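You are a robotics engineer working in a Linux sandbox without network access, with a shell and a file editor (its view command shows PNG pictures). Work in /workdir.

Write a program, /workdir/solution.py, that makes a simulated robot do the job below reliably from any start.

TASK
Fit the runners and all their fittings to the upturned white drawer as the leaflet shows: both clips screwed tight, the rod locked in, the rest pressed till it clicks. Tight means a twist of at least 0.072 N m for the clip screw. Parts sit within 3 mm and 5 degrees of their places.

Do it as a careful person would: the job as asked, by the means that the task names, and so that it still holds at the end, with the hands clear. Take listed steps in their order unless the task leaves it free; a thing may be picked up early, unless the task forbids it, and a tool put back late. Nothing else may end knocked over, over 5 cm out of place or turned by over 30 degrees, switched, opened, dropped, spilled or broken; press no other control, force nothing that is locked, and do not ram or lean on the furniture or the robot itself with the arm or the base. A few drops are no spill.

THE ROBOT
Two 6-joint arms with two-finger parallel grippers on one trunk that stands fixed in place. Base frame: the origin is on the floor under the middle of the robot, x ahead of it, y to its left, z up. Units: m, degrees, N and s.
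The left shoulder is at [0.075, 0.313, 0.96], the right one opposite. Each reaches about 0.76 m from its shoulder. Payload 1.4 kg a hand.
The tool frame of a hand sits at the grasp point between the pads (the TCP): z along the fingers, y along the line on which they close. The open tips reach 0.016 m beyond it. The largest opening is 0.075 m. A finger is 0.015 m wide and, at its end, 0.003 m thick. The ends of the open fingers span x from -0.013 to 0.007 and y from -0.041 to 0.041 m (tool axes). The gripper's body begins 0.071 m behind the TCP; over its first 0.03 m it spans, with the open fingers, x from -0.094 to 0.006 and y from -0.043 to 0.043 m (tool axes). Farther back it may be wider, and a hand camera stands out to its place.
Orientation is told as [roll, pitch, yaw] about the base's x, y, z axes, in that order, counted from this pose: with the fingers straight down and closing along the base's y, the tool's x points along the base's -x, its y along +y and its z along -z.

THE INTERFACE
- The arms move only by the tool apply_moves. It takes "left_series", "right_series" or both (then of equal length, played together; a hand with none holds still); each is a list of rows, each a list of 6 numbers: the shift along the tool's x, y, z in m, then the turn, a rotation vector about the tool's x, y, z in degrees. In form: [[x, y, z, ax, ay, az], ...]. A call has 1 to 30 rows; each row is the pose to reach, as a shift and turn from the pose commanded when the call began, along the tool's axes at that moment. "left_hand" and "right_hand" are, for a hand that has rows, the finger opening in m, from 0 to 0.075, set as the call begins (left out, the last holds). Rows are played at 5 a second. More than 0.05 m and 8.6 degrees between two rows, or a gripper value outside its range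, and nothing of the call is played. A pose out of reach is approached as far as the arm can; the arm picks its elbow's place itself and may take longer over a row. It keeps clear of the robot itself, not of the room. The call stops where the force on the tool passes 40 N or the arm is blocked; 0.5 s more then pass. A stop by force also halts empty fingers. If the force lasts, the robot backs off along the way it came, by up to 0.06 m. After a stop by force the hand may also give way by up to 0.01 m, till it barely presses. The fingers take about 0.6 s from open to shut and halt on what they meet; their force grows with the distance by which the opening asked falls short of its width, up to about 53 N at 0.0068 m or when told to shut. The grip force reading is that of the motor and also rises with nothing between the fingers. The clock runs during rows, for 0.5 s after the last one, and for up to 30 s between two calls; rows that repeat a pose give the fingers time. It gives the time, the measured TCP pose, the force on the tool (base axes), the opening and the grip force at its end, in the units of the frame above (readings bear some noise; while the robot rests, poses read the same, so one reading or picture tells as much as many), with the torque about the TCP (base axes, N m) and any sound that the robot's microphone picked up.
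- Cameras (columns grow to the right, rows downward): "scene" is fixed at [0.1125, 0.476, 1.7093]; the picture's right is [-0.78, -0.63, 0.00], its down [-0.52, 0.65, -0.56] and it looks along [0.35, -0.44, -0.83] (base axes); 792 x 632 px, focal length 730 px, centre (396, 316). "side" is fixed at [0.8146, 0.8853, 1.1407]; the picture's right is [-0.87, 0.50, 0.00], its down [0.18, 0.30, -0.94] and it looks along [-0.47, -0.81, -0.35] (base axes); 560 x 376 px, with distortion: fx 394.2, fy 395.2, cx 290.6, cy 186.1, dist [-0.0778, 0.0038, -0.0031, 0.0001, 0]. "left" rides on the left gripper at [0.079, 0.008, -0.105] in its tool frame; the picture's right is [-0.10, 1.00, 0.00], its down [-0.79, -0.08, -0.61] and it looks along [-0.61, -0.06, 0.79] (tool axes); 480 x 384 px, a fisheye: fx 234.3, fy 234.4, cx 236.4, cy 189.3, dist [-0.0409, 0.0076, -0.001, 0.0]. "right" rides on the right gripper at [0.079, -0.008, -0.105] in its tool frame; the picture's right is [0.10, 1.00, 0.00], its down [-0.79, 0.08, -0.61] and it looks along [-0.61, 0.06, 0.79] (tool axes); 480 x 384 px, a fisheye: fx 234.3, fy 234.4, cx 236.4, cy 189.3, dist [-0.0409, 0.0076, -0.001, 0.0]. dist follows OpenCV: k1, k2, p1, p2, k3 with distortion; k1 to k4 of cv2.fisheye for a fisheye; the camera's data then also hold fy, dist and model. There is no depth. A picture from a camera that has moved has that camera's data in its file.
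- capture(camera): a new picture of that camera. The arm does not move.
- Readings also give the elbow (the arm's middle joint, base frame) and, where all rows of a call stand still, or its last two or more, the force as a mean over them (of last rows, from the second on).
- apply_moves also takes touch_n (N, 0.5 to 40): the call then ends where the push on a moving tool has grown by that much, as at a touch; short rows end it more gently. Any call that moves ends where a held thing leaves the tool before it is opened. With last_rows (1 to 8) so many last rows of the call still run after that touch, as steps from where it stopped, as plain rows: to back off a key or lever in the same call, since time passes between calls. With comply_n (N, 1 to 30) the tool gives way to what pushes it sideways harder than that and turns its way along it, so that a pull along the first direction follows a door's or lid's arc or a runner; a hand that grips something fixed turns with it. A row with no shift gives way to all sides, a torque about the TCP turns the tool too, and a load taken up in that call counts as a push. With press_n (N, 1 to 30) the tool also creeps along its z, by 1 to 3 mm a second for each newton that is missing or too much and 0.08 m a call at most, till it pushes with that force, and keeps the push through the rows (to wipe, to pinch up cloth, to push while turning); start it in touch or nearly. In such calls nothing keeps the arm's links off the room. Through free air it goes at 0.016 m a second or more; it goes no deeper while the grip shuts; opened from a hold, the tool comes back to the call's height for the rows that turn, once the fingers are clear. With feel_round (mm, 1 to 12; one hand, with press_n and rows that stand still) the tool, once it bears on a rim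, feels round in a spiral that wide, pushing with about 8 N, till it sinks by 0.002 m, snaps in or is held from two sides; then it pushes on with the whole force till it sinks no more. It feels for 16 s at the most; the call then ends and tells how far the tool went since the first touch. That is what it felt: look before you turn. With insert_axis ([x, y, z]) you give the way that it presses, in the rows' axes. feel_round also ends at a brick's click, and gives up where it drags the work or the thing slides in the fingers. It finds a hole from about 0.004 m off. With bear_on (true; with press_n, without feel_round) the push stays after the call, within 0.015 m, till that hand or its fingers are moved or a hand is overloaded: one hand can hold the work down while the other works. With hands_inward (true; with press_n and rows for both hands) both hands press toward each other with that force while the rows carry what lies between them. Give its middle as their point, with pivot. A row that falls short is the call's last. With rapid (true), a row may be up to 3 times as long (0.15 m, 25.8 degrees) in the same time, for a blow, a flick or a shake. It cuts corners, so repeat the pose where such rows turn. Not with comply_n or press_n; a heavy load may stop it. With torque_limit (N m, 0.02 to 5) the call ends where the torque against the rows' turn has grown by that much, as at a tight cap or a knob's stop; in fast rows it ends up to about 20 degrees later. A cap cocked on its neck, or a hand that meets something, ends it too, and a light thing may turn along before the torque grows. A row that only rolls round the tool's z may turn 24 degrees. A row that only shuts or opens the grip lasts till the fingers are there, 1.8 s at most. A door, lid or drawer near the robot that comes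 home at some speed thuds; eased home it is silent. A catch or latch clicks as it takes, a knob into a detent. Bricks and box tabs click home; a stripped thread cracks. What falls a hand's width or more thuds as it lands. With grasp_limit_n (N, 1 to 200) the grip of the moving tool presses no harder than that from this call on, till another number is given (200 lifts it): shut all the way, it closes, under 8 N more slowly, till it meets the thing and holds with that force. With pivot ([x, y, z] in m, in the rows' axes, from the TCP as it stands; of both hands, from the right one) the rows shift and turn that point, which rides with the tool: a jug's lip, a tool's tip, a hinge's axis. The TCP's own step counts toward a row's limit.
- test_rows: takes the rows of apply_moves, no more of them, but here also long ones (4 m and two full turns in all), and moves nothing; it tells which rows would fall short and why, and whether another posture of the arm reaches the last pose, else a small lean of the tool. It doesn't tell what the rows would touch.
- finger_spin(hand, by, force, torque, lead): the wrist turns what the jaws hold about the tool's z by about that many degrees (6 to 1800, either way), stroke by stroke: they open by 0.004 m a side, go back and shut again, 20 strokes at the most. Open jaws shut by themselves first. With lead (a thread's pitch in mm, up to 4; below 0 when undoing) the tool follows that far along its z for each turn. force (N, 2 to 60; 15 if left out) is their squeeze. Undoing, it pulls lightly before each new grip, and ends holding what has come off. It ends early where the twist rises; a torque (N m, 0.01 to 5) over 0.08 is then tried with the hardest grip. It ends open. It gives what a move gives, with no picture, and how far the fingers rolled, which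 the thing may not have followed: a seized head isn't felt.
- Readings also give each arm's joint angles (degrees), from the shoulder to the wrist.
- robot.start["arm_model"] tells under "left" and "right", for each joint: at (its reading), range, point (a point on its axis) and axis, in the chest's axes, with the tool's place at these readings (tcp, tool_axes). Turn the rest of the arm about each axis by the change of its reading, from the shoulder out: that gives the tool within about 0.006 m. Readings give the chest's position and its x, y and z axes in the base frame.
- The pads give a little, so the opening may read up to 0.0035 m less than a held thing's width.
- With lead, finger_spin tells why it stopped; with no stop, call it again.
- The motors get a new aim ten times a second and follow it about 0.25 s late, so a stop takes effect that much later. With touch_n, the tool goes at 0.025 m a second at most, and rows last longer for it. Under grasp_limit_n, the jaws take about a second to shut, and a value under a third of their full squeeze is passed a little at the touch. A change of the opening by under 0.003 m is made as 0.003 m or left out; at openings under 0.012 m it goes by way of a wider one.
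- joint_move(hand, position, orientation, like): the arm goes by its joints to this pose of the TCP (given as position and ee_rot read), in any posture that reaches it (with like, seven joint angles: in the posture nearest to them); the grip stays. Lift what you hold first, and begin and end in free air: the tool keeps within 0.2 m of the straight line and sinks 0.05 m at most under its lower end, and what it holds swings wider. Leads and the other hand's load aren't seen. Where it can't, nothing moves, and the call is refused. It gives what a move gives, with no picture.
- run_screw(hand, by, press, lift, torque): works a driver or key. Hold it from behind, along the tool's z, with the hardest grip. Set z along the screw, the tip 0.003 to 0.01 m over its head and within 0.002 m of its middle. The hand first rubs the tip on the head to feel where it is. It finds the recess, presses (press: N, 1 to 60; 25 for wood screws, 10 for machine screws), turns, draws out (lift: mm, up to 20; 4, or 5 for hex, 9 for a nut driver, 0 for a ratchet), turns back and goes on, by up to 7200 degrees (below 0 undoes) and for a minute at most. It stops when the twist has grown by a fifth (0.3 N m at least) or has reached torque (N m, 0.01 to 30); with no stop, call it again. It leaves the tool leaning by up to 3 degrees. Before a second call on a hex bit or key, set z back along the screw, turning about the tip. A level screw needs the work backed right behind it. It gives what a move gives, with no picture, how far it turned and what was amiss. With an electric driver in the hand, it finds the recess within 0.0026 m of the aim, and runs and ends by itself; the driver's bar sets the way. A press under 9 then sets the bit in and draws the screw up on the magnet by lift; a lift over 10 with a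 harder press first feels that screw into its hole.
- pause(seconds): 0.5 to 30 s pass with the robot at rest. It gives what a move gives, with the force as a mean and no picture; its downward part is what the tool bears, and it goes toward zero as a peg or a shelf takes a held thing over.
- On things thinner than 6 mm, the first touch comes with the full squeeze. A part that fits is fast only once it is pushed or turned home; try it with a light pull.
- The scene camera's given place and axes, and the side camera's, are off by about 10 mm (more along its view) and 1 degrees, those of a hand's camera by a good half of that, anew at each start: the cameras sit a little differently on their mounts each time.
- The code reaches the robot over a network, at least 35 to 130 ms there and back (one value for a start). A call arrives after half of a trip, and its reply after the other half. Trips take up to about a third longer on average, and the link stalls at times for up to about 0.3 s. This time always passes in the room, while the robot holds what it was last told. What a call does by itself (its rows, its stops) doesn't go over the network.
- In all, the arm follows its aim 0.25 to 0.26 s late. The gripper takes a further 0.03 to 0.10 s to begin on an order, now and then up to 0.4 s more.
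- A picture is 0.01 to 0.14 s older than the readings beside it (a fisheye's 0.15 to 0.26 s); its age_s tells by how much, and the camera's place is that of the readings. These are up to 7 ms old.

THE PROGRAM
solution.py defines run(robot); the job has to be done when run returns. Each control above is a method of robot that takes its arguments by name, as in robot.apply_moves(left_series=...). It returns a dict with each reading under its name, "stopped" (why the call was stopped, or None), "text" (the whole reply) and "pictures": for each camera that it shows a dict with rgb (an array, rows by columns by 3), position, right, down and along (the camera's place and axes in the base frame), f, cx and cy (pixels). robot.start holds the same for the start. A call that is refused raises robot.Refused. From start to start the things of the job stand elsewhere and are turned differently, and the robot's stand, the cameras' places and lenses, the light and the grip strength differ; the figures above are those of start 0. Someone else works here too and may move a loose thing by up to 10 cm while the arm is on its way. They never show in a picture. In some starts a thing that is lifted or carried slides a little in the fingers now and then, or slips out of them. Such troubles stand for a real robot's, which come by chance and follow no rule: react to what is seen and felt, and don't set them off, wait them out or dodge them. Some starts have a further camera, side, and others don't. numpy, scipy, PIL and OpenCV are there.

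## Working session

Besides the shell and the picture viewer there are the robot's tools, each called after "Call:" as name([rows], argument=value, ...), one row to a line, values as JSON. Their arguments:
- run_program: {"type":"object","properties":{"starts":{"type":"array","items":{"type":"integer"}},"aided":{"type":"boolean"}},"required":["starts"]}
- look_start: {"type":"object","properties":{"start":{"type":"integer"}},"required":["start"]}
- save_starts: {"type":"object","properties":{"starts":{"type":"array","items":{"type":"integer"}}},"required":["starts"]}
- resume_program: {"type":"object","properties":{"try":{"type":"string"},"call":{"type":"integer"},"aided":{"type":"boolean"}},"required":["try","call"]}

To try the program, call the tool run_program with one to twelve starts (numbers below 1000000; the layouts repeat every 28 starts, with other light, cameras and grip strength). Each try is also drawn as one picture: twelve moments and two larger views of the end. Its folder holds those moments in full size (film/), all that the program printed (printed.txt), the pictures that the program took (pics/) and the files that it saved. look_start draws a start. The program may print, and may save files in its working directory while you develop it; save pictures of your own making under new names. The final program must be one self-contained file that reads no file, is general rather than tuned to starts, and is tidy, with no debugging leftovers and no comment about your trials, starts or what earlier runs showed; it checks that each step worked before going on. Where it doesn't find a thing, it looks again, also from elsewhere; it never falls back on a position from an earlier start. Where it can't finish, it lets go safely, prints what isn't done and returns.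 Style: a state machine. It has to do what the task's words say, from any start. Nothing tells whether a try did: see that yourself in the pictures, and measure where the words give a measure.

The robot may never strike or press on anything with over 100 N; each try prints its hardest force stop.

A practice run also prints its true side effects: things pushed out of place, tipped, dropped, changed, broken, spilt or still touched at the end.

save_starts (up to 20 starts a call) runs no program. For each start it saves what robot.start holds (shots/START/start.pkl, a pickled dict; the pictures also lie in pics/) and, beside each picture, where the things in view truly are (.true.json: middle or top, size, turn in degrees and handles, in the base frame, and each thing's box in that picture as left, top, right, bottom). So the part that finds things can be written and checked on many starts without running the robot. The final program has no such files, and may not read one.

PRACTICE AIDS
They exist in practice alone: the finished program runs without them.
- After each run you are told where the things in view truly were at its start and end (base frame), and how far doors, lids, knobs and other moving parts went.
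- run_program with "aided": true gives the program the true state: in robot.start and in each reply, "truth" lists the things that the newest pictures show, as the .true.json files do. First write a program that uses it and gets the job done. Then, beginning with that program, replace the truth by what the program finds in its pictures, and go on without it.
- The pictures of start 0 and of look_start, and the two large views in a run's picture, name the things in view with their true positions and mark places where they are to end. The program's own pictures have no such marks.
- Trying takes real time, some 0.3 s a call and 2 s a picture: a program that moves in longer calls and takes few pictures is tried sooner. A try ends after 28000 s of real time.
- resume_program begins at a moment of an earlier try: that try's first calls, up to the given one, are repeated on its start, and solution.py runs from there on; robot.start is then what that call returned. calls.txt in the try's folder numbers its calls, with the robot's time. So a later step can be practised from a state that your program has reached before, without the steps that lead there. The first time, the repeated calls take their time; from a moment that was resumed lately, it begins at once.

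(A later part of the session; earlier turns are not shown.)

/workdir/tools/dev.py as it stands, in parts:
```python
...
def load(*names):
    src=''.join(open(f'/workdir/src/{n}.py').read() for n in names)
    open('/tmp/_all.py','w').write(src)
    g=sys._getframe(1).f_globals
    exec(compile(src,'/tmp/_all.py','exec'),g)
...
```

```bash
cd /workdir && cat src/c_vision.py src/x_simple.py
```

```text
# ---------------------------------------------------------------- pictures and edge fitting

class View:
    """A picture with its lens and the camera's pose T; own holds the bodies that ride with the camera."""

    def __init__(self, picture):
        self.rgb = np.asarray(picture['rgb'], np.float32)
        self.height, self.width = self.rgb.shape[:2]
        self.focal = vec(picture['f'], picture.get('fy', picture['f']))
        self.middle = vec(picture['cx'], picture['cy'])
        self.model = picture.get('model', 'pinhole')
        self.dist = np.asarray(picture.get('dist', np.zeros(5)), float)
        axes = np.array([picture[k] for k in ('right', 'down', 'along')], float).T
        self.T = pose(Rotation.from_matrix(axes).as_matrix(), picture['position'])
        self.own, self.others = [], []
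        self.gain = np.ones(3, np.float32)
        self._slopes = {}

    def slopes(self, sigma):
        if sigma not in self._slopes:
            soft = cv2.GaussianBlur(self.rgb, (0, 0), sigma)
            self._slopes[sigma] = [cv2.Scharr(soft, -1, dx, 1 - dx, scale=1 / 32) for dx in (1, 0)]
        return self._slopes[sigma]

    def _bent(self, a):
        k, a2 = self.dist, a * a
        return a * (1 + a2 * (k[0] + a2 * (k[1] + a2 * (k[2] + a2 * k[3]))))

    def _distort(self, u):
        k1, k2, p1, p2, k3 = self.dist
        x, y = u[:, 0], u[:, 1]
        r2 = np.minimum(x * x + y * y, 2.0)
        s = 1 + r2 * (k1 + r2 * (k2 + r2 * k3))
        return np.c_[x * s + 2 * p1 * x * y + p2 * (r2 + 2 * x * x), y * s + p1 * (r2 + 2 * y * y) + 2 * p2 * x * y]

    def project(self, points):
        c = (np.atleast_2d(points) - self.T[:3, 3]) @ self.T[:3, :3]
        if self.model == 'fisheye':
            r = np.maximum(np.hypot(c[:, 0], c[:, 1]), 1e-9)
            u = c[:, :2] * (self._bent(np.minimum(np.arctan2(r, c[:, 2]), 1.8)) / r)[:, None]
        else:
            u = self._distort(c[:, :2] / np.maximum(c[:, 2:], 1e-4))
        return u * self.focal + self.middle

    def rays(self, pixels):
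        u = (np.atleast_2d(pixels) - self.middle) / self.focal
        if self.model == 'fisheye':
            r = np.maximum(np.hypot(u[:, 0], u[:, 1]), 1e-9)
            a = r.copy()
            for _ in range(6):
                a += r - self._bent(a)
            c = np.c_[u * (np.sin(a) / r)[:, None], np.cos(a)]
        else:
            v = u.copy()
            for _ in range(6):
                v += u - self._distort(v)
            c = np.c_[v, np.ones(len(v))]
            c /= np.linalg.norm(c, axis=1, keepdims=True)
        return c @ self.T[:3, :3].T

    def inside(self, pixels, margin=3):
        x, y = pixels[:, 0], pixels[:, 1]
        ok = (x > margin) & (y > margin) & (x < self.width - 1 - margin) & (y < self.height - 1 - margin)
        if self.model == 'fisheye':
            ok &= np.hypot(x - self.middle[0], y - self.middle[1]) < 1.05 * self.focal[0] - margin
        return ok

    def riders(self):
        return [b.moved(self.T) for b in self.own] + self.others

    def sample(self, image, pixels, how=cv2.INTER_LINEAR):
        p = np.asarray(pixels, np.float32)
        return cv2.remap(image, p[..., 0], p[..., 1], how, borderMode=cv2.BORDER_REPLICATE)


def shade(paint, normal):
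    """The colour that a face of this paint and facing is expected to show."""
    return COLOURS[paint] * (0.68 + 0.32 * normal[:, 2:3]).astype(np.float32)


class Edges:
    """The edge points of the moving bodies that a view should show, with the colours on both sides."""

    def __init__(self, view, moving, fixed, most=900):
        eye = view.T[:3, 3]
        points, tangents, ids = [], [], []
        for b, body in enumerate(moving):
            s, R = body.shape, body.T[:3, :3]
            to_eye = (eye - body.T[:3, 3]) @ R - s.points
            f1, f2 = (to_eye * s.n1).sum(1) > 0, (to_eye * s.n2).sum(1) > 0
            keep = np.flatnonzero((f1 != f2) | (f1 & s.crease))
            points.append(apply(body.T, s.points[keep]))
            tangents.append(s.tangents[keep] @ R.T)
            ids.append(np.c_[np.full(len(keep), b), s.owner[keep], keep])
        P, tangent, ids = np.vstack(points), np.vstack(tangents), np.vstack(ids)
        px, dist = view.project(P), np.linalg.norm(P - eye, axis=1)
        along = view.project(P + 1e-4 * tangent) - px
        length = np.linalg.norm(along, axis=1)
        keep = np.flatnonzero(view.inside(px) & (length > 0.2e-4 * view.focal[0] / dist))
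        cell = np.c_[px[keep] // 2, np.arctan2(along[keep, 1], along[keep, 0]) % math.pi // 0.8, dist[keep] // 0.004]
        keep = keep[np.unique(cell @ [1, 1e3, 1e6, 1e7], return_index=True)[1]]
        if len(keep) > 2 * most:
            keep = np.random.default_rng(0).choice(keep, 2 * most, replace=False)
        P, tangent, ids, px, dist = P[keep], tangent[keep], ids[keep], px[keep], dist[keep]
        normal = np.c_[-along[keep, 1], along[keep, 0]] / length[keep, None]
        offsets = vec(-0.35, 0.35, -2.2, 2.2)
        rays = view.rays((px[None] + offsets[:, None, None] * normal[None]).reshape(-1, 2))
        met = cast(eye, rays, list(moving) + list(fixed))
        depth, which, part, paint = (m.reshape(4, -1) for m in met[:4])
        facing = met[4].reshape(4, -1, 3)
        slack = 0.0003 + 2.0 * dist / view.focal[0]
        mine = (which[:2] == ids[:, 0]) & (part[:2] == ids[:, 1]) & (np.abs(depth[:2] - dist) < slack)
        seen = mine.any(0) & (depth[:2] > dist - slack).all(0)
        dull = (paint == PAINT['hand']) | (paint == PAINT['black'])
        alike = lambda i, j: (paint[i] == paint[j]) & ((facing[i] * facing[j]).sum(1) > 0.8) | dull[i] & dull[j]
        keep = np.flatnonzero(seen & ~alike(2, 3) & ~(alike(0, 1) & (alike(0, 2) | alike(1, 3))))
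        self.view, self.P, self.tangent, self.ids = view, P[keep], tangent[keep], ids[keep]
        self.paints = paint[2:, keep]
        self.colours = [shade(paint[i, keep], facing[i, keep]) * view.gain for i in (2, 3)]
        step = self.colours[1] - self.colours[0]
        size = np.linalg.norm(step, axis=1)
        self.signed = (size > 0.22 * np.linalg.norm(self.colours[0] + self.colours[1], axis=1) / 2) \
            & ((self.paints > 0).all(0) | (self.paints == PAINT['hand']).any(0))
        self.step = np.where(self.signed[:, None], step / np.maximum(size, 1e-6)[:, None], 0.577).astype(np.float32)
        self.crease = self.paints[0] == self.paints[1]
        self.clean = ((paint[0] == paint[2]) & (paint[1] == paint[3]))[keep]
        self.weight = np.where(self.clean, 1.0, 0.3) * np.where(self.crease, 0.5, 1.0)

    def __len__(self):
        return len(self.P)

    def place(self, M):
        P = apply(M, self.P)
        px = self.view.project(P)
        along = self.view.project(P + 1e-4 * self.tangent @ M[:3, :3].T) - px
        along /= np.maximum(np.linalg.norm(along, axis=1, keepdims=True), 1e-9)
        return P, px, np.c_[-along[:, 1], along[:, 0]]

    def response(self, pixels, normal, sigma):
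        """How strongly the picture shows each expected edge at these pixels (points by places)."""
        gx, gy = (self.view.sample(g, pixels) for g in self.view.slopes(sigma))
        n = normal.astype(np.float32)[:, None, None, :]
        across, along = gx * n[..., 0] + gy * n[..., 1], gy * n[..., 0] - gx * n[..., 1]
        size = np.sqrt((across * across).sum(2))
        signed = (across * self.step[:, None]).sum(2)
        value = np.where(self.signed[:, None], size * np.clip(2.5 * signed / (size + 1e-6) + 0.25, 0, 1), size)
        return value, np.maximum(value - np.sqrt((along * along).sum(2)), 0)

    def search(self, M, reach):
        """The nearest convincing edge across each point: its pixel, normal and weight."""
        _, px, normal = self.place(M)
        s = np.arange(-math.ceil(reach) - 1, math.ceil(reach) + 1.1, 0.5)
        value, pure = self.response(px[:, None] + s[None, :, None] * normal[:, None], normal, 0.7)
        mid = value[:, 2:-2]
        peak = (mid >= value[:, 1:-3]) & (mid > value[:, 3:-1])
        merit = pure[:, 2:-2] ** 2 / (pure[:, 2:-2] ** 2 + (4.0 * self.view.gain.mean()) ** 2)
        rank = peak * merit * (1 + 0.02 * np.minimum(mid, 25)) * np.exp(-0.5 * (s[2:-2] / (0.7 * reach)) ** 2)
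        best, i = rank.argmax(1), np.arange(len(px))
        a, b, c = value[i, best], value[i, best + 2], value[i, best + 4]
        offset = s[best + 2] + np.clip(0.5 * (a - c) / np.minimum(a - 2 * b + c, -1e-6), -0.5, 0.5)
        found = px + offset[:, None] * normal
        return found, normal, merit[i, best] * peak[i, best] * self.view.inside(found, 2)

    def linear(self, M, found, normal, centre):
        """Misses in pixels, and their change with a shift and a turn about centre."""
        P = apply(M, self.P)
        px = self.view.project(P)
        G = np.stack([((self.view.project(P + 1e-5 * e) - px) * normal).sum(1) for e in np.eye(3)], 1) / 1e-5
        return ((found - px) * normal).sum(1), np.hstack([G, np.cross(P - centre, G)])


def nudge(x, centre):
    R = exp3(x[3:])
    return pose(R, centre + x[:3] - R @ centre)


def offset_of(M, centre):
    return np.r_[apply(M, centre) - centre, log3(M[:3, :3])]


def stiffness(shift, degrees, R=np.eye(3)):
    """A prior's information matrix from its spreads along and about the axes of R."""
    spread = np.r_[np.broadcast_to(shift, 3), np.radians(np.broadcast_to(degrees, 3))]
    B = np.kron(np.eye(2), R)
    return B @ np.diag(spread ** -2.0) @ B.T


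class Fit:
    """The rigid motion M that lays the moving bodies' edges on those of the pictures."""

    def __init__(self, views, moving, fixed, centre, prior, start=None, reaches=(6, 4, 2.5, 1.5), most=900):
        M = np.eye(4) if start is None else start
        self.M, self.score, self.count, self.covariance = M, 0.0, 0, np.linalg.inv(prior)
        sets, basis = [], None
        for reach in reaches:
            if basis is None or self._drift(sets, M @ inv(basis)) > 1.0:
                now, basis = [b.moved(M) for b in moving], M
                sets = [e for e in (Edges(v, now, fixed + v.riders(), most) for v in views) if len(e) > 3]
            if not sets:
                return
            found = [e.search(M @ inv(basis), reach) for e in sets]
            for width in (0.5 * reach, 0.3 * reach, 0.25 * reach):
                H, g = prior.copy(), -prior @ offset_of(M, centre)
                pivot, misses = apply(M, centre), []
                for e, (px, normal, merit) in zip(sets, found):
                    miss, J = e.linear(M @ inv(basis), px, normal, pivot)
                    w = merit * e.weight / (1 + (miss / max(width, 0.5)) ** 2) ** 2
                    w = w / (0.35 ** 2 * (2 + len(e) / 40))
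                    H += J.T @ (J * w[:, None])
                    g += J.T @ (w * miss)
                    misses.append(miss)
                M = nudge(np.linalg.solve(H, g), pivot) @ M
        self.M, self.sets, self.covariance = M, sets, np.linalg.inv(H)
        self.agree = [f[2] * np.exp(-0.5 * (miss / 0.7) ** 2) for f, miss in zip(found, misses)]
        self.count = sum(len(e) for e in sets)
        self.score = float(sum(a @ e.weight for a, e in zip(self.agree, sets)) / sum(e.weight.sum() for e in sets))

    @staticmethod
    def _drift(sets, M):
        return max(np.abs(e.view.project(apply(M, e.P)) - e.view.project(e.P)).max() for e in sets)


def best_swings(view, moving, fixed, reach, rolls=(0,), keep=1):
    """Turns of the bodies about the camera that best lay their edges on the picture's, found by trying."""
    edges = Edges(view, moving, fixed + view.riders(), 250)
    if len(edges) < 8:
        return [np.eye(4)]
    s = np.arange(-reach, reach + 0.1, 2.0) / view.focal[0]
    grid = np.array([[a, b, math.radians(r)] for r in rolls for a in s for b in s])
    _, px, normal = edges.place(np.eye(4))
    eye, axes = view.T[:3, 3], view.T[:3, :3]
    flow = np.stack([(edges.place(nudge(np.r_[0, 0, 0, 0.01 * axes[:, k]], eye))[1] - px) / 0.01 for k in range(3)], 1)
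    pure = edges.response(px[:, None] + grid @ flow, normal, 1.4)[1]
    total = edges.weight @ (pure ** 2 / (pure ** 2 + (4.0 * view.gain.mean()) ** 2))
    swings = []
    for _ in range(keep):
        best = grid[total.argmax()]
        swings.append(nudge(np.r_[0, 0, 0, axes @ best], eye))
        total[np.abs(grid - best)[:, :2].max(1) < 5 / view.focal[0]] = -1
    return swings

import pickle
class Simple:
    def __init__(s,robot):
        s.r=robot; s.last=robot.start
        s.cmd={h:read_pose(h,robot.start) for h in SIGN}
        s.log=[]
    def play(s,h,poses,**k):
        for i in range(0,len(poses),30):
            ch=poses[i:i+30]
            r=s.r.apply_moves(**{h+'_series':rows_of(s.cmd[h],ch)},**k)
            s.cmd[h]=ch[-1]; s.last=r
            s.log.append(('move',h,ch[-1],k,{a:b for a,b in r.items() if a not in('pictures',)}))
            if r['stopped']: print('STOP',r['stopped'])
        return r
    def line(s,h,T,step=0.03,**k):
        d,a=gap(s.cmd[h],T); n=int(max(d/step,a/7))+1
        return s.play(h,[blend(s.cmd[h],T,(i+1)/n) for i in range(n)],**k)
    def joint(s,h,T,**k):
        q0,_=solve(h,s.cmd[h]);q1,room=solve(h,T)
        if room<0: print('unreachable',h,T[:3,3],room); return None
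        n=1
        while True:
            P=[forward(h,q0+(q1-q0)*i/n) for i in range(n+1)]
            if all(gap(a,b)[0]<0.04 and gap(a,b)[1]<8 for a,b in zip(P,P[1:])): break
            n+=1
        return s.play(h,P[1:-1]+[T],**k)
    def cap(s,c):
        r=s.r.capture(camera=c)
        s.log.append(('cap',c,r['pictures'][c],r.get('truth')))
        return r['pictures'][c]
    def save(s): pickle.dump(s.log,open('log.pkl','wb'))
```

```bash
cd /workdir && cat tools/pm.py tools/dev.py tools/gm.py tools/ba.py tools/m.py
```

```text
# parametric model for measuring
from types import SimpleNamespace as NS
P0=dict(bx=175,by=430,bz=18, dy=140,dt=12,dx0=-115,dx1=127,dz=75,wz=87,backt=12,backy=97,backz=87,ft=16,fy=155,fz=96,
 rhx0=-80,rhx1=81,rhy=118,rhr=3.2,ax=-92,ay=55,sx=-100,sy=72,sr=2.5,cx=-106,cy=91,
 k1x0=93,k1x1=137,k1y0=142,k1y1=152,kz=26,k2x0=-131,k2x1=-107,k2y0=157,k2y1=169,k3x0=-147,k3x1=-133,k3y0=146,k3y1=169,
 cl_x=-115,cl_y=285,cl_h=12,cl_nx=-6,cl_ny=-10,cl_sx=-12,cl_sy=-2,cl_sr=2.6,cl_wx=12,cl_wy=10,cl_wr=3.2,cl_lx=13,cl_ly=-17,cl_ll=14,cl_lw=5,cl_a=26,cl_b=26,
 lv_x=-31,lv_y=285,lv_l=21,lv_w=7,lv_h=11,lv_t=14,lv_H=18,lv_bx=0,lv_bl=7,lv_bw=2.3,
 wh_x=-80,wh_y=345,wh_r=11,wh_h=10,wh_p=3,
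 bu_x=-25,bu_y=345,bu_r=8,bu_h=14,bu_c=2,bu_p=3,
 da_x=76,da_y=275,da_l=26,da_w=8,da_h=16,da_e=-47,da_pt=4,da_pw=5,da_pz=8,da_ph=5,da_r=1.8,da_bx=0,da_bl=14,da_bw=2.3,
 be_x=40,be_y=330,be_l=14,be_w=11,be_h=22,be_s=4.5,be_f=8,be_bl=7,be_bw=2.3,
 lo_x=105,lo_y=330,lo_l=14,lo_w=11,lo_h=9,lo_bl=4.3,lo_bw=9,
 ru_x=0,ru_y=210,ru_l=117,ru_w=11,ru_h=22,ru_H=38,ru_o=15,ru_i=12,ru_a=-50,ru_b=68,ru_ll=10,ru_lz=12,ru_bx=-98,ru_br=3.2,ru_dx=15,ru_dl=30,ru_dw=5,ru_ex=98,ru_el=14,ru_ew=5,ru_p0=-83,ru_p1=78,
 ro_y=395,ro_z=36,ro_l=124,ro_r=4,ro_px=95,ro_pw=4,ro_pr=10,cr_x=62,cr_l=5,cr_i=5,cr_o=11,cr_z=38,
 sc_x=-135,sc_y=345,sc_r=4.5,sc_h=6,sc_s=2.2,sc_z=6)
def model(P):
    p=NS(**P); M={}
    s=[box('table',-208,520,-605,590,-30,0),box('board',-p.bx,p.bx,-p.by,p.by,0,p.bz),
       box('white',p.dx0,p.dx1,-p.dy+p.dt,p.dy-p.dt,p.bz,p.dz),box('white',p.dx1-p.backt,p.dx1,-p.backy,p.backy,p.dz,p.backz),
       box('walnut',p.dx0-p.ft,p.dx0,-p.fy,p.fy,p.bz,p.fz)]
    half=[box('white',p.dx0,p.dx1,p.dy-p.dt,p.dy,p.bz,p.wz)]
    half+=[round_hole('bore',x,y,r,p.dz) for x,y,r in[(p.rhx0,p.rhy,p.rhr),(p.rhx1,p.rhy,p.rhr),(p.ax,p.ay,p.rhr),(p.sx,p.sy,p.sr),(p.cx,p.cy,p.rhr)]]
    half+=[box('block',p.k1x0,p.k1x1,p.k1y0,p.k1y1,p.bz,p.kz),box('block',p.k2x0,p.k2x1,p.k2y0,p.k2y1,p.bz,p.kz),box('block',p.k3x0,p.k3x1,p.k3y0,p.k3y1,p.bz,p.kz)]
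    s+=half+mirrored(half,-1)
    for x in(-p.cr_x,p.cr_x):
        s+=[box('block',x-p.cr_l,x+p.cr_l,p.ro_y+a,p.ro_y+b,p.bz,p.cr_z) for a,b in((p.cr_i,p.cr_o),(-p.cr_o,-p.cr_i))]
    M['table']=(s[:1],(0,0,0));M['scene']=(s[1:],(0,0,0))
    for side,g in(('L',1),('R',-1)):
        def add(n,s,x,y,z=0): M[n+side]=(mirrored(s,g),(x,y*g,p.bz+z))
        add('clip',[box('black',p.cl_nx,p.cl_a,-p.cl_b,p.cl_b,0,p.cl_h),box('black',-p.cl_a,p.cl_nx,p.cl_ny,p.cl_b,0,p.cl_h),round_hole('deep',p.cl_sx,p.cl_sy,p.cl_sr,p.cl_h),round_hole('deep',p.cl_wx,p.cl_wy,p.cl_wr,p.cl_h),slot_hole('deep',p.cl_lx,p.cl_ly,p.cl_ll,p.cl_lw,p.cl_h),
            peg('black',p.cl_sx+p.ax-p.sx,p.cl_sy+p.ay-p.sy,3,-6,0),peg('black',p.cl_sx+p.cx-p.sx,p.cl_sy+p.cy-p.sy,3,-6,0)],p.cl_x,p.cl_y)
        add('lever',[soft_box('red',-p.lv_l,p.lv_l,-p.lv_w,p.lv_w,0,p.lv_h,1.5),soft_box('red',p.lv_t,p.lv_l,-p.lv_w,p.lv_w,p.lv_h-4,p.lv_H,1.5),box('red',p.lv_bx-p.lv_bl,p.lv_bx+p.lv_bl,-p.lv_bw,p.lv_bw,-7,0)],p.lv_x,p.lv_y)
        add('wheel',[peg('grey',0,0,p.wh_r,0,p.wh_h),peg('grey',0,0,p.wh_p,-7,0)],p.wh_x,p.wh_y)
        add('buffer',[lathe('black',0,0,[(p.bu_r,0),(p.bu_r,p.bu_h-p.bu_c),(p.bu_r-p.bu_c,p.bu_h)]),peg('black',0,0,p.bu_p,-7,0)],p.bu_x,p.bu_y)
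        add('damper',[soft_box('blue',-p.da_l,p.da_l,-p.da_w,p.da_w,0,p.da_h,2),peg('steel',0,p.da_pz,p.da_r,p.da_e+p.da_pt,-p.da_l,0,12),box('ivory',p.da_e,p.da_e+p.da_pt,-p.da_pw,p.da_pw,p.da_pz-p.da_ph,p.da_pz+p.da_ph),box('blue',p.da_bx-p.da_bl,p.da_bx+p.da_bl,-p.da_bw,p.da_bw,-6,0)],p.da_x,p.da_y)
        c='ivory' if g>0 else 'black'
        add('bearing',[box(c,-p.be_l,-p.be_s,-p.be_w,p.be_w,0,p.be_h),box(c,p.be_s,p.be_l,-p.be_w,p.be_w,0,p.be_h),box(c,-p.be_s,p.be_s,-p.be_w,p.be_w,0,p.be_f),box(c,-p.be_bl,p.be_bl,-p.be_bw,p.be_bw,-6,0)],p.be_x,p.be_y)
        add('lock',[soft_box('orange',-p.lo_l,p.lo_l,-p.lo_w,p.lo_w,0,p.lo_h,1),box('orange',-p.lo_bl,p.lo_bl,-p.lo_bw,p.lo_bw,-5,0)],p.lo_x,p.lo_y)
        add('runner',[box('steel',-p.ru_l,p.ru_l,-p.ru_w,p.ru_w,0,p.ru_h)]+[box('steel',x-p.ru_ll,x+p.ru_ll,p.ru_i,p.ru_o,p.ru_lz,p.ru_H) for x in(p.ru_a,p.ru_b)]+
            [round_hole('deep',p.ru_bx,0,p.ru_br,p.ru_h),slot_hole('deep',p.ru_dx,0,p.ru_dl,p.ru_dw,p.ru_h),slot_hole('deep',p.ru_ex,0,p.ru_el,p.ru_ew,p.ru_h),peg('steel',p.ru_p0,0,3,-6,0),peg('steel',p.ru_p1,0,3,-6,0)],p.ru_x,p.ru_y)
        add('screw',[peg('steel',0,0,p.sc_r,0,p.sc_h),peg('steel',0,0,p.sc_s,p.sc_h-22,0)],p.sc_x,p.sc_y,p.sc_z)
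    M['rod']=([peg('steel',0,0,p.ro_r,-p.ro_l,p.ro_l,0)]+[peg('grey',0,0,p.ro_pr,x-p.ro_pw,x+p.ro_pw,0) for x in(-p.ro_px,p.ro_px)],(0,p.ro_y,p.ro_z))
    return M
def bodies(P):
    return {n:Body(Shape(s,4 if n in('scene','table') else 3 if n[:2] in('ru','ro') else 1.5),pose(None,np.array(o)*MM),n) for n,(s,o) in model(P).items()}
LOOSE={15:'wheelL runnerL bufferR damperR',20:'clipR screwL leverL bufferL bearingL damperR',16:'wheelL bufferL wheelR bufferR damperR',0:'leverL bufferL bearingL bufferR bearingR lockR',
 10:'lockL wheelR bufferR lockR',25:'bufferL bearingL wheelR bearingR',22:'wheelL bufferL bearingL wheelR bufferR'}
import sys,json,glob,pickle,os
def load(*names):
    src=''.join(open(f'/workdir/src/{n}.py').read() for n in names)
    open('/tmp/_all.py','w').write(src)
    g=sys._getframe(1).f_globals
    exec(compile(src,'/tmp/_all.py','exec'),g)
import cv2,numpy as np
np.set_printoptions(precision=4,suppress=True,linewidth=160)
def pic(f):
    p=json.load(open(f[:-4]+'.json')); p['rgb']=cv2.imread(f)[:,:,::-1].copy(); return p
def draw(view,sets,sc=2,agree=None,crop=None,gamma=0.7):
    im=(np.clip(view.rgb/np.percentile(view.rgb,99),0,1)**gamma*255).astype(np.uint8)[:,:,::-1]
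    x0,y0=0,0
    if crop is not None:
        x0,y0,S=int(crop[0]-crop[2]//2),int(crop[1]-crop[2]//2),crop[2]
        im=cv2.copyMakeBorder(im,400,400,400,400,0)[y0+400:y0+400+S,x0+400:x0+400+S]
    im=cv2.resize(im,None,fx=sc,fy=sc,interpolation=cv2.INTER_CUBIC)
    for k,px in enumerate(sets):
        for i,p in enumerate(px):
            a=1 if agree is None else agree[k][i]
            q=((p-[x0,y0]+0.5)*sc-0.5)*16
            if abs(q).max()<1e6: cv2.circle(im,(int(q[0]),int(q[1])),12,(0,255,0) if a>0.4 else (255,0,255),-1,cv2.LINE_AA,4)
    return im
def grid(ims,cols,out='/workdir/v/a.png'):
    h=max(i.shape[0] for i in ims);w=max(i.shape[1] for i in ims)
    M=np.zeros(((len(ims)+cols-1)//cols*h,cols*w,3),np.uint8)
    for k,i in enumerate(ims): M[k//cols*h:k//cols*h+i.shape[0],k%cols*w:k%cols*w+i.shape[1]]=i
    cv2.imwrite(out,M)
def truth(s):
    return json.load(open(f'/workdir/shots/{s}/pics/000_scene.true.json'))['things']
def centre(s):
    t={x['name']:x['centre'] for x in truth(s%28)}
    r=t['right runner']
    return np.array([r[0],r[1]+0.212,0.72])
from types import SimpleNamespace as NS
ZS=[16,8,-4,-18,-34,-48,-62,-71]
G0={}
for i,(xn,xf,yi,yo,yf) in enumerate([(7,-3,0,3,3),(7,-8,0,4,4),(6,-15,0,6,6),(6,-24,0.5,11,10),(6,-40,1.5,17,15),(6,-60,2,22,19),(6,-90,3,24,22),(6,-90,3,24,22)]):
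    G0.update({f'xn{i}':xn,f'xf{i}':xf,f'yi{i}':yi,f'yj{i}':yi,f'yo{i}':yo,f'yf{i}':yf})
G0.update(z0=16,sx1=-5,sx0=-42,sz1=-63,sz0=-75,sy=-40,bx1=-6,bx0=-82,by=44,bz1=-74,bz0=-88,cr=29,cz=-165,px1=-10,py=38,pz0=-96)
def gmodel(P):
    p=NS(**P);zs=[p.z0]+ZS[1:]
    sec=lambda i:[[P[f'xn{i}'],P[f'yi{i}'],zs[i]],[P[f'xn{i}'],P[f'yo{i}'],zs[i]],[P[f'xf{i}'],P[f'yj{i}'],zs[i]],[P[f'xf{i}'],P[f'yf{i}'],zs[i]]]
    fin=[('hand',np.array(sec(i)+sec(i+1),float)) for i in range(len(zs)-1)]
    A=fin+[box('hand',p.sx0,p.sx1,p.sy,20,p.sz0,p.sz1)]
    Bf=mirrored(fin+[box('hand',-88-p.sx1,-88-p.sx0,p.sy,20,p.sz0,p.sz1)],-1)
    body=[box('hand',p.bx0,p.bx1,-p.by,p.by,p.bz0,p.bz1),box('hand',-88-p.px1,p.px1,-p.py,p.py,p.pz0,p.bz0),peg('hand',-44,0,p.cr,p.cz,p.pz0)]
    M={}
    for h,g in SIGN.items():
        M['A'+h]=(mirrored(A,g),(0,0,0));M['B'+h]=(mirrored(Bf,g),(0,0,0));M['C'+h]=(body,(0,0,0))
    return M
def gbodies(P): return {n:Body(Shape(s,2),np.eye(4),n) for n,(s,o) in gmodel(P).items()}
def glist(h,w,T=np.eye(4)):
    g=SIGN[h];return [('A'+h,T@pose(None,[0,g*w/2,0])),('B'+h,T@pose(None,[0,-g*w/2,0])),('C'+h,T)]
def nominal(h):
    g=SIGN[h];a=unit(vec(-0.6085,-0.06*g,0.7914));r=unit(np.cross(vec(0,0,1),a))*-1;return pose(np.c_[r,np.cross(a,r),a],[0.0794,0.0078*g,-0.1047])
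def moves_of(run):
    L=pickle.load(open(run+'/log.pkl','rb'));out=[];last=None;cmd={}
    for x in L:
        if x[0]=='move': last=x[4];cmd=dict(cmd);cmd[x[1]]=x[2]
        else: out.append((x[1],x[2],last,cmd))
    return out
def verts(model,P):
    return {n:(np.vstack([V for _,V in s])*MM,np.array(o)*MM) for n,(s,o) in model(P).items()}
def adjust(model,mk,P,Pprior,sig,groups,reach,refit=(3,2)):
    """groups: dict(views=[(view, [(name,T)], [(name,T)] fixed)], M, centre, prior). One Gauss-Newton step on P."""
    names=list(P); base=verts(model,P); B=mk(P)
    dV={n:np.zeros((len(names),)+base[n][0].shape,np.float32) for n in base}; dO={n:np.zeros((len(names),3)) for n in base}
    for i,k in enumerate(names):
        Q=dict(P);Q[k]+=0.01; b=verts(model,Q)
        for n in base: dV[n][i]=(b[n][0]-base[n][0])/0.01; dO[n][i]=(b[n][1]-base[n][1])/0.01
    H=np.diag([1/sig(k)**2 for k in names]); g=H@np.array([Pprior[k]-P[k] for k in names]); sc=[]
    for G in groups:
        Hpp=G['prior'].copy();Hpk=np.zeros((6,len(names)));Hkk=np.zeros((len(names),)*2);gk=np.zeros(len(names))
        mk_=lambda L:[Body(B[n].shape,T@B[n].T,n) for n,T in L]
        if len(G['views'])==1 and refit:
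            v,mv,fx=G['views'][0]; F=Fit([v],mk_(mv),mk_(fx),G['centre'],G['prior'],G['M'],refit); G['M']=F.M; G['score']=F.score
        if G.get('score',1)<G.get('min',0): continue
        gp=-G['prior']@offset_of(G['M'],G['centre']); piv=apply(G['M'],G['centre']); tot=[]
        for v,mv,fx in G['views']:
            bs=[b.moved(G['M']) for b in mk_(mv)]
            e=Edges(v,bs,[b.moved(G['M']) for b in mk_(fx)]+v.riders(),2000)
            if len(e)<5: continue
            px,nrm,merit=e.search(np.eye(4),reach); miss,J=e.linear(np.eye(4),px,nrm,piv)
            w=merit*e.weight/(1+(miss/max(0.5,0.4*reach))**2)**2/(0.35**2*4)
            K=np.zeros((len(e),len(names)))
            for j,b in enumerate(bs):
                m=np.flatnonzero(e.ids[:,0]==j)
                if not len(m): continue
                s=b.shape;i=e.ids[m,2];Gl=J[m,:3]@b.T[:3,:3]
                d=dV[b.name][:,s.a[i]]*(1-s.t[i])+dV[b.name][:,s.b[i]]*s.t[i]+dO[b.name][:,None]
                K[m]=(d*Gl).sum(2).T
            Hpp+=J.T@(J*w[:,None]);Hpk+=J.T@(K*w[:,None]);Hkk+=K.T@(K*w[:,None]);gp+=J.T@(w*miss);gk+=K.T@(w*miss)
            tot.append((merit*np.exp(-0.5*(miss/0.7)**2))@e.weight/e.weight.sum())
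        X=np.linalg.solve(Hpp,np.c_[Hpk,gp]); H+=Hkk-Hpk.T@X[:,:-1]; g+=gk-Hpk.T@X[:,-1]; G['X']=X; G['piv']=piv; sc.append(np.mean(tot)); G['score']=np.mean(tot)
    d=np.linalg.solve(H,g)
    for G in groups:
        if 'X' in G: X=G.pop('X'); G['M']=nudge(X[:,-1]-X[:,:-1]@d,G['piv'])@G['M']
    for k,x in zip(names,d): P[k]=float(P[k]+x)
    return np.mean(sc),len(sc),dict(zip(names,np.sqrt(np.diag(np.linalg.inv(H)))))
import cv2,sys,numpy as np
# montage: out cols scale files...
out,cols,sc=sys.argv[1],int(sys.argv[2]),float(sys.argv[3])
ims=[]
for f in sys.argv[4:]:
    crop=None
    if ':' in f: f,c=f.split(':'); crop=list(map(int,c.split(',')))
    im=cv2.imread(f)
    if crop: im=im[crop[1]:crop[3],crop[0]:crop[2]]
    im=cv2.resize(im,None,fx=sc,fy=sc,interpolation=cv2.INTER_CUBIC if sc>1 else cv2.INTER_AREA)
    cv2.putText(im,f.split('/')[-1][:-4] if 'shots' not in f else f.split('/')[1],(3,14),0,0.5,(0,255,0),1)
    ims.append(im)
h=max(i.shape[0] for i in ims);w=max(i.shape[1] for i in ims)
rows=(len(ims)+cols-1)//cols
M=np.zeros((rows*h,cols*w,3),np.uint8)
for k,i in enumerate(ims): M[k//cols*h:k//cols*h+i.shape[0],k%cols*w:k%cols*w+i.shape[1]]=i
cv2.imwrite(out,M)
```

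View /workdir/start0/pics/000_scene.png

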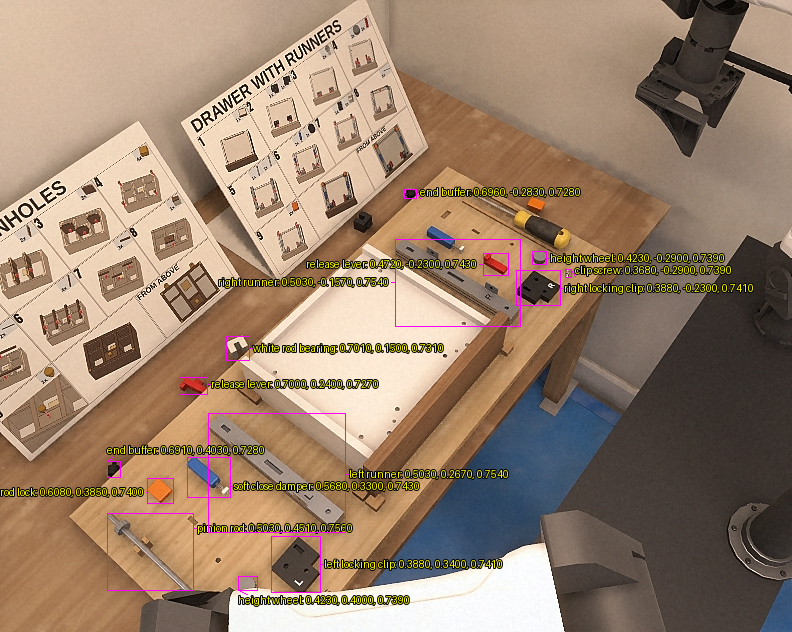

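```bash
cd /workdir && cat tools/fit_grip.py src/x_survey.py src/x_survey2.py; ls runs/005_start15/pics | head -80 | tr '\n' ' '; ls runs/008_start10/pics | grep png | tr '\n' ' '; python -c "
import json
print(json.dumps(json.load(open('shots/0/pics/000_scene.true.json')))[:3000])"
```

```text
from dev import *
load('a_base','b_shapes','c_vision')
exec(open('tools/gm.py').read());exec(open('tools/ba.py').read())
print(nominal('left')[:3])
groups=[];I=np.eye(4);G0.update(z0=12,xf0=-3,xf1=-6,xf2=-15,xf3=-27,xf4=-43,xf5=-62,xf6=-94,xf7=-94,xn6=7,xn7=7,sy=-36);P=dict(G0);B=gbodies(P)
mk=lambda L:[Body(B[n].shape,T,n) for n,T in L]
def own(p,h,w):
    v=View(p);v.T=nominal(h);return (v,glist(h,w),[])
def init(G,r=14):
    v,mv,_=G['views'][0];M=best_swings(v,mk(mv),[],r)[0]
    G['M']=Fit([v],mk(mv),[],G['centre'],G['prior'],M,(10,8,6,4)).M
rng=np.random.default_rng(0)
def multi(G):
    v,mv,_=G['views'][0];best=None
    for k in range(14):
        M0=nudge(rng.normal(size=6)*np.r_[.008,.008,.008,.06,.06,.06],G['centre'])@G.get('M',I) if k else G.get('M',I)
        M=best_swings(v,[b.moved(M0) for b in mk(mv)],[],30)[0]@M0
        F=Fit([v],mk(mv),[],G['centre'],G['prior'],M,(14,10,8,6,4,3))
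        if best is None or F.score>best.score: best=F
    G['M']=best.M
for s in range(0,30,1):
    st=pickle.load(open(f'shots/{s}/start.pkl','rb'))
    for h in SIGN:
        G=dict(views=[own(st['pictures'][h],h,0.0749)],centre=nominal(h)[:3,3],prior=stiffness(0.003,0.5));init(G);groups.append(G)
C=moves_of('runs/008_start10')
for h in SIGN:
    L=[c for c in C if c[0]==h][:4]
    G=dict(views=[own(c[1],h,c[2][h+'_grip_width']) for c in L],centre=nominal(h)[:3,3],prior=stiffness(0.003,0.5));init(G);groups.append(G)
n=len(groups)
for c in moves_of('runs/009_start10'):
    if c[0]!='right':continue
    v=View(c[1]);T=read_pose('left',c[2]);v.own=[b.moved(inv(groups[n-1]['M'])).moved(inv(nominal('right'))) for b in mk(glist('right',0.075))]
    G=dict(views=[(v,glist('left',0.0749,T),[])],centre=T[:3,3],prior=stiffness(0.02,4));multi(G);groups.append(G)
sig=lambda k:6 if k[:2]!='yi' and k[:2]!='yj' else (0.05 if k[2] in '01' else 2)
for r in (6,6,4,4,3,5,4,4,3,3,5,4,3,3,2,2,2,1.5,1.5):
    a=adjust(gmodel,gbodies,P,G0,sig,groups,r,None)[:2]
    if r==5:
        B=gbodies(P)
        for G in groups[n:]: multi(G)
print(a)
print({k:round(x,1) for k,x in P.items()})
pickle.dump((P,[G['M'] for G in groups]),open('v/grip.pkl','wb'))
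print(np.array([offset_of(G['M'],G['centre']) for G in groups[:60]]).std(0),[round(float(G['score']),2) for G in groups[n:]])
B=gbodies(P);ims=[]
for G,k in [(groups[n-2],0),(groups[n-2],2),(groups[n],0),(groups[n+4],0),(groups[n+7],0),(groups[n+11],0)]:
    v,mv,_=G['views'][k];e=Edges(v,[b.moved(G['M']) for b in mk(mv)],v.riders());ims.append(draw(v,[v.project(e.P)],crop=(240,260,320) if len(ims)<2 else (240,100,214),sc=2 if len(ims)<2 else 3))
grid(ims,3)
def run(robot):
    S=Simple(robot)
    rod=[t for t in robot.start['truth'] if t['name']=='pinion rod'][0]['centre']
    c=vec(rod[0],rod[1]-0.3955,0.732)
    for h in SIGN:
        sg=SIGN[h]
        S.joint(h,pose(DOWN,[0.25,0.45*sg,0.95]))
    for h in SIGN:
        sg=SIGN[h]
        L=[]
        # (x,y,z,pitch,roll,yaw) relative to the board
        for (x,y,z,pi,ro,ya) in [(-0.03,0.30,0.16,15,0,0),(-0.05,0.33,0.06,10,0,0),(-0.04,0.27,0.075,0,0,0),(0.04,0.33,0.06,10,0,0),(0.12,0.33,0.06,10,0,0),(0.14,0.24,0.075,0,0,0),
              (0.12,0.33,0.06,0,0,80),(0.02,0.33,0.06,0,0,80),(-0.08,0.33,0.06,0,0,80),(-0.08,0.27,0.075,0,0,-80),(0.02,0.27,0.075,0,0,-80),(0.12,0.27,0.075,0,0,-80),(0.12,0.40,0.07,0,0,-80),(-0.06,0.40,0.07,0,0,-80),
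              (0.0,0.25,0.17,0,0,0),(-0.03,0.09,0.13,10,0,0),(0.10,0.09,0.13,0,0,0),(0.17,0.09,0.13,-10,0,0),(0.1,0.07,0.13,0,0,-80),(-0.07,0.07,0.13,0,0,-80),(0.0,0.0,0.2,10,0,0),(0.0,0.25,0.2,0,0,0)]:
            T=pose(from_rpy([0,0,ya*sg])@DOWN.T@from_rpy([ro,pi,0]),c+vec(x,y*sg,z))
            if S.joint(h,T) is not None: S.cap(h)
        if h=='right':
            for (x,y,z,pi) in [(0.30,-0.15,0.14,-20),(0.34,-0.15,0.17,-30),(0.34,-0.25,0.17,-30),(0.28,-0.25,0.10,-10),(0.37,-0.15,0.22,-35),(0.37,-0.25,0.22,-35)]:
                if S.joint(h,pose(from_rpy([0,pi,0]),c+vec(x-0.03,y,z))) is not None: S.cap(h)
            S.joint(h,pose(DOWN,[0.4,-0.3,0.95]))
        S.joint(h,pose(DOWN,[0.25,0.45*sg,0.95]))
    S.save()
def run(robot):
    S=Simple(robot)
    rod=[t for t in robot.start['truth'] if t['name']=='pinion rod'][0]['centre']
    c=vec(rod[0],rod[1]-0.3955,0.732)
    h='right'
    S.joint('left',pose(DOWN,[0.25,0.45,0.95]))
    S.joint(h,pose(DOWN,[0.35,-0.3,0.95]))
    S.joint(h,pose(from_rpy([0,-70,0]),c+vec(0.25,-0.3,0.25)),right_hand=0.075)
    for (x,z,pi,ys) in [(0.30,0.14,-80,[-0.36,-0.33,-0.3,-0.27,-0.24,-0.21,-0.18,-0.12]),(0.335,0.215,-85,[-0.12,-0.16,-0.2,-0.24,-0.28,-0.32,-0.36]),(0.37,0.29,-85,[-0.36,-0.3,-0.24,-0.18])]:
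      for y in ys:
        if S.joint(h,pose(from_rpy([0,pi,0]),c+vec(x,y,z))) is not None: S.cap(h)
    S.save()
000_left.json 000_left.png 000_right.json 000_right.png 000_scene.json 000_scene.png 000_side.json 000_side.png 005_left.json 005_left.png 007_left.json 007_left.png 009_left.json 009_left.png 011_left.json 011_left.png 013_left.json 013_left.png 016_left.json 016_left.png 018_left.json 018_left.png 020_left.json 020_left.png 023_left.json 023_left.png 025_left.json 025_left.png 028_left.json 028_left.png 030_left.json 030_left.png 032_left.json 032_left.png 034_left.json 034_left.png 037_left.json 037_left.png 039_left.json 039_left.png 041_left.json 041_left.png 044_left.json 044_left.png 046_left.json 046_left.png 048_left.json 048_left.png 052_right.json 052_right.png 054_right.json 054_right.png 056_right.json 056_right.png 059_right.json 059_right.png 061_right.json 061_right.png 063_right.json 063_right.png 066_right.json 066_right.png 068_right.json 068_right.png 070_right.json 070_right.png 073_right.json 073_right.png 075_right.json 075_right.png 077_right.json 077_right.png 079_right.json 079_right.png 082_right.json 082_right.png 084_right.json 084_right.png 086_right.json 086_right.png 000_left.png 000_right.png 000_scene.png 000_side.png 007_left.png 009_left.png 011_left.png 014_left.png 016_left.png 019_left.png 023_left.png 027_left.png 030_left.png 034_left.png 037_left.png 041_left.png 044_left.png 047_left.png 051_left.png 054_left.png 058_left.png 063_right.png 065_right.png 067_right.png 070_right.png 072_right.png 076_right.png 080_right.png 083_right.png 087_right.png 091_right.png 094_right.png 098_right.png 101_right.png 105_right.png 108_right.png 112_right.png 115_right.png 119_right.png 122_right.png 125_right.png 134_right.png 135_left.png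 138_right.png 139_left.png 144_right.png 145_left.png 148_right.png 149_left.png 154_right.png 155_left.png 158_right.png 159_left.png 164_right.png 165_left.png 168_right.png 169_left.png 174_right.png 175_left.png 178_right.png 179_left.png {"time_s": 0.0, "things": [{"name": "left locking clip", "centre": [0.388, 0.34, 0.741], "size": [0.052, 0.052, 0.018], "yaw": -90.0, "tilt": 0, "foot_top_z": [0.732, 0.75], "box": [271, 536, 320, 592]}, {"name": "right locking clip", "centre": [0.388, -0.23, 0.741], "size": [0.052, 0.052, 0.018], "yaw": -90.0, "tilt": 0, "foot_top_z": [0.732, 0.75], "box": [516, 270, 560, 305]}, {"name": "pinion rod", "centre": [0.503, 0.451, 0.756], "size": [0.248, 0.02, 0.02], "yaw": 0.0, "tilt": 9, "foot_top_z": [0.744, 0.767], "box": [107, 513, 193, 590]}, {"name": "clip screw", "centre": [0.368, 0.4, 0.739], "size": [0.009, 0.009, 0.022], "yaw": -90.0, "tilt": 0, "foot_top_z": [0.728, 0.75]}, {"name": "release lever", "centre": [0.7, 0.24, 0.727], "size": [0.014, 0.042, 0.025], "yaw": -86.0, "tilt": 90, "foot_top_z": [0.72, 0.734], "box": [179, 377, 207, 394]}, {"name": "height wheel", "centre": [0.423, 0.4, 0.739], "size": [0.022, 0.022, 0.017], "yaw": -90.0, "tilt": 0, "foot_top_z": [0.731, 0.748], "box": [238, 576, 257, 590]}, {"name": "left runner", "centre": [0.503, 0.267, 0.754], "size": [0.026, 0.234, 0.044], "yaw": -90.0, "tilt": 0, "foot_top_z": [0.732, 0.776], "box": [208, 413, 345, 532]}, {"name": "end buffer", "centre": [0.691, 0.403, 0.728], "size": [0.016, 0.016, 0.021], "yaw": 44.0, "tilt": 91, "foot_top_z": [0.717, 0.739], "box": [107, 461, 120, 477]}, {"name": "soft close damper", "centre": [0.568, 0.33, 0.743], "size": [0.016, 0.073, 0.022], "yaw": -90.0, "tilt": 0, "foot_top_z": [0.732, 0.754], "box": [187, 457, 230, 497]},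 {"name": "white rod bearing", "centre": [0.701, 0.15, 0.731], "size": [0.022, 0.028, 0.028], "yaw": -22.0, "tilt": 90, "foot_top_z": [0.72, 0.742], "box": [226, 336, 249, 360]}, {"name": "rod lock", "centre": [0.608, 0.385, 0.74], "size": [0.022, 0.028, 0.014], "yaw": -90.0, "tilt": 0, "foot_top_z": [0.733, 0.747], "box": [147, 478, 173, 503]}, {"name": "clip screw", "centre": [0.368, -0.29, 0.739], "size": [0.009, 0.009, 0.022], "yaw": -90.0, "tilt": 0, "foot_top_z": [0.728, 0.75], "box": [565, 269, 571, 277]}, {"name": "release lever", "centre": [0.472, -0.23, 0.743], "size": [0.014, 0.042, 0.025], "yaw": -90.0, "tilt": 0, "foot_top_z": [0.731, 0.756], "box": [483, 253, 508, 275]}, {"name": "height wheel", "centre": [0.423, -0.29, 0.739], "size": [0.022, 0.022, 0.017], "yaw": -90.0, "tilt": 0, "foot_top_z": [0.731, 0.748], "box": [532, 251, 546, 264]}, {"name": "right runner", "centre": [0.503, -0.157, 0.754], "size": [0.026, 0.234, 0.044], "yaw": -90.0, "tilt": 0, "foot_top_z": [0.732, 0.776], "box": [395, 239, 520, 326]}, {"name": "end buffer", "centre": [0.696, -0.283, 0.728], "size": [0.016, 0.016, 0.021], "yaw": -33.0, "tilt": 91, "foot_top_z": [0.72, 0.736], "box": [404, 189, 416, 198]}]}
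```

```bash
cd /workdir && R=runs/008_start10/pics; python tools/m.py v/a.png 4 1.0 $R/019_left.png $R/023_left.png $R/027_left.png $R/030_left.png $R/034_left.png $R/037_left.png $R/041_left.png $R/044_left.png $R/047_left.png $R/051_left.png $R/054_left.png $R/058_left.png; cat src/x_survey3.py
```

```text
def frame(z,xhint):
    z=unit(vec(*z));x=unit(vec(*xhint)-z*(z@vec(*xhint)));return np.c_[x,np.cross(z,x),z]
def run(robot):
    S=Simple(robot)
    c=vec(0.453,-0.0655,0.72)
    for h in SIGN: S.joint(h,pose(DOWN,[0.25,0.45*SIGN[h],0.95]))
    A=pose(frame((0.6,-0.8,0),(0,0,-1)),c+vec(0.02,0.0,0.26))
    S.joint('left',shifted(A,vec(-0.05,0.1,0.04)))
    for roll in (0,45,90,115,-45,-90,-115):
        T=A@pose(turn(EZ,roll)); S.joint('left',T)
        tgt=apply(T,vec(-0.025,0,-0.035))
        for z,d in (((0.45,0.85,-0.25),0.12),((0.0,1,-0.25),0.10)):
            R=frame(z,(-1,0,0))
            B=pose(R,tgt-R@vec(0.0,0,d))
            if S.joint('right',B) is not None: S.play('right',[B]); S.cap('right')
        S.line('right',shifted(S.cmd['right'],vec(0,-0.06,0)))
    S.cap('left')
    S.save()
```

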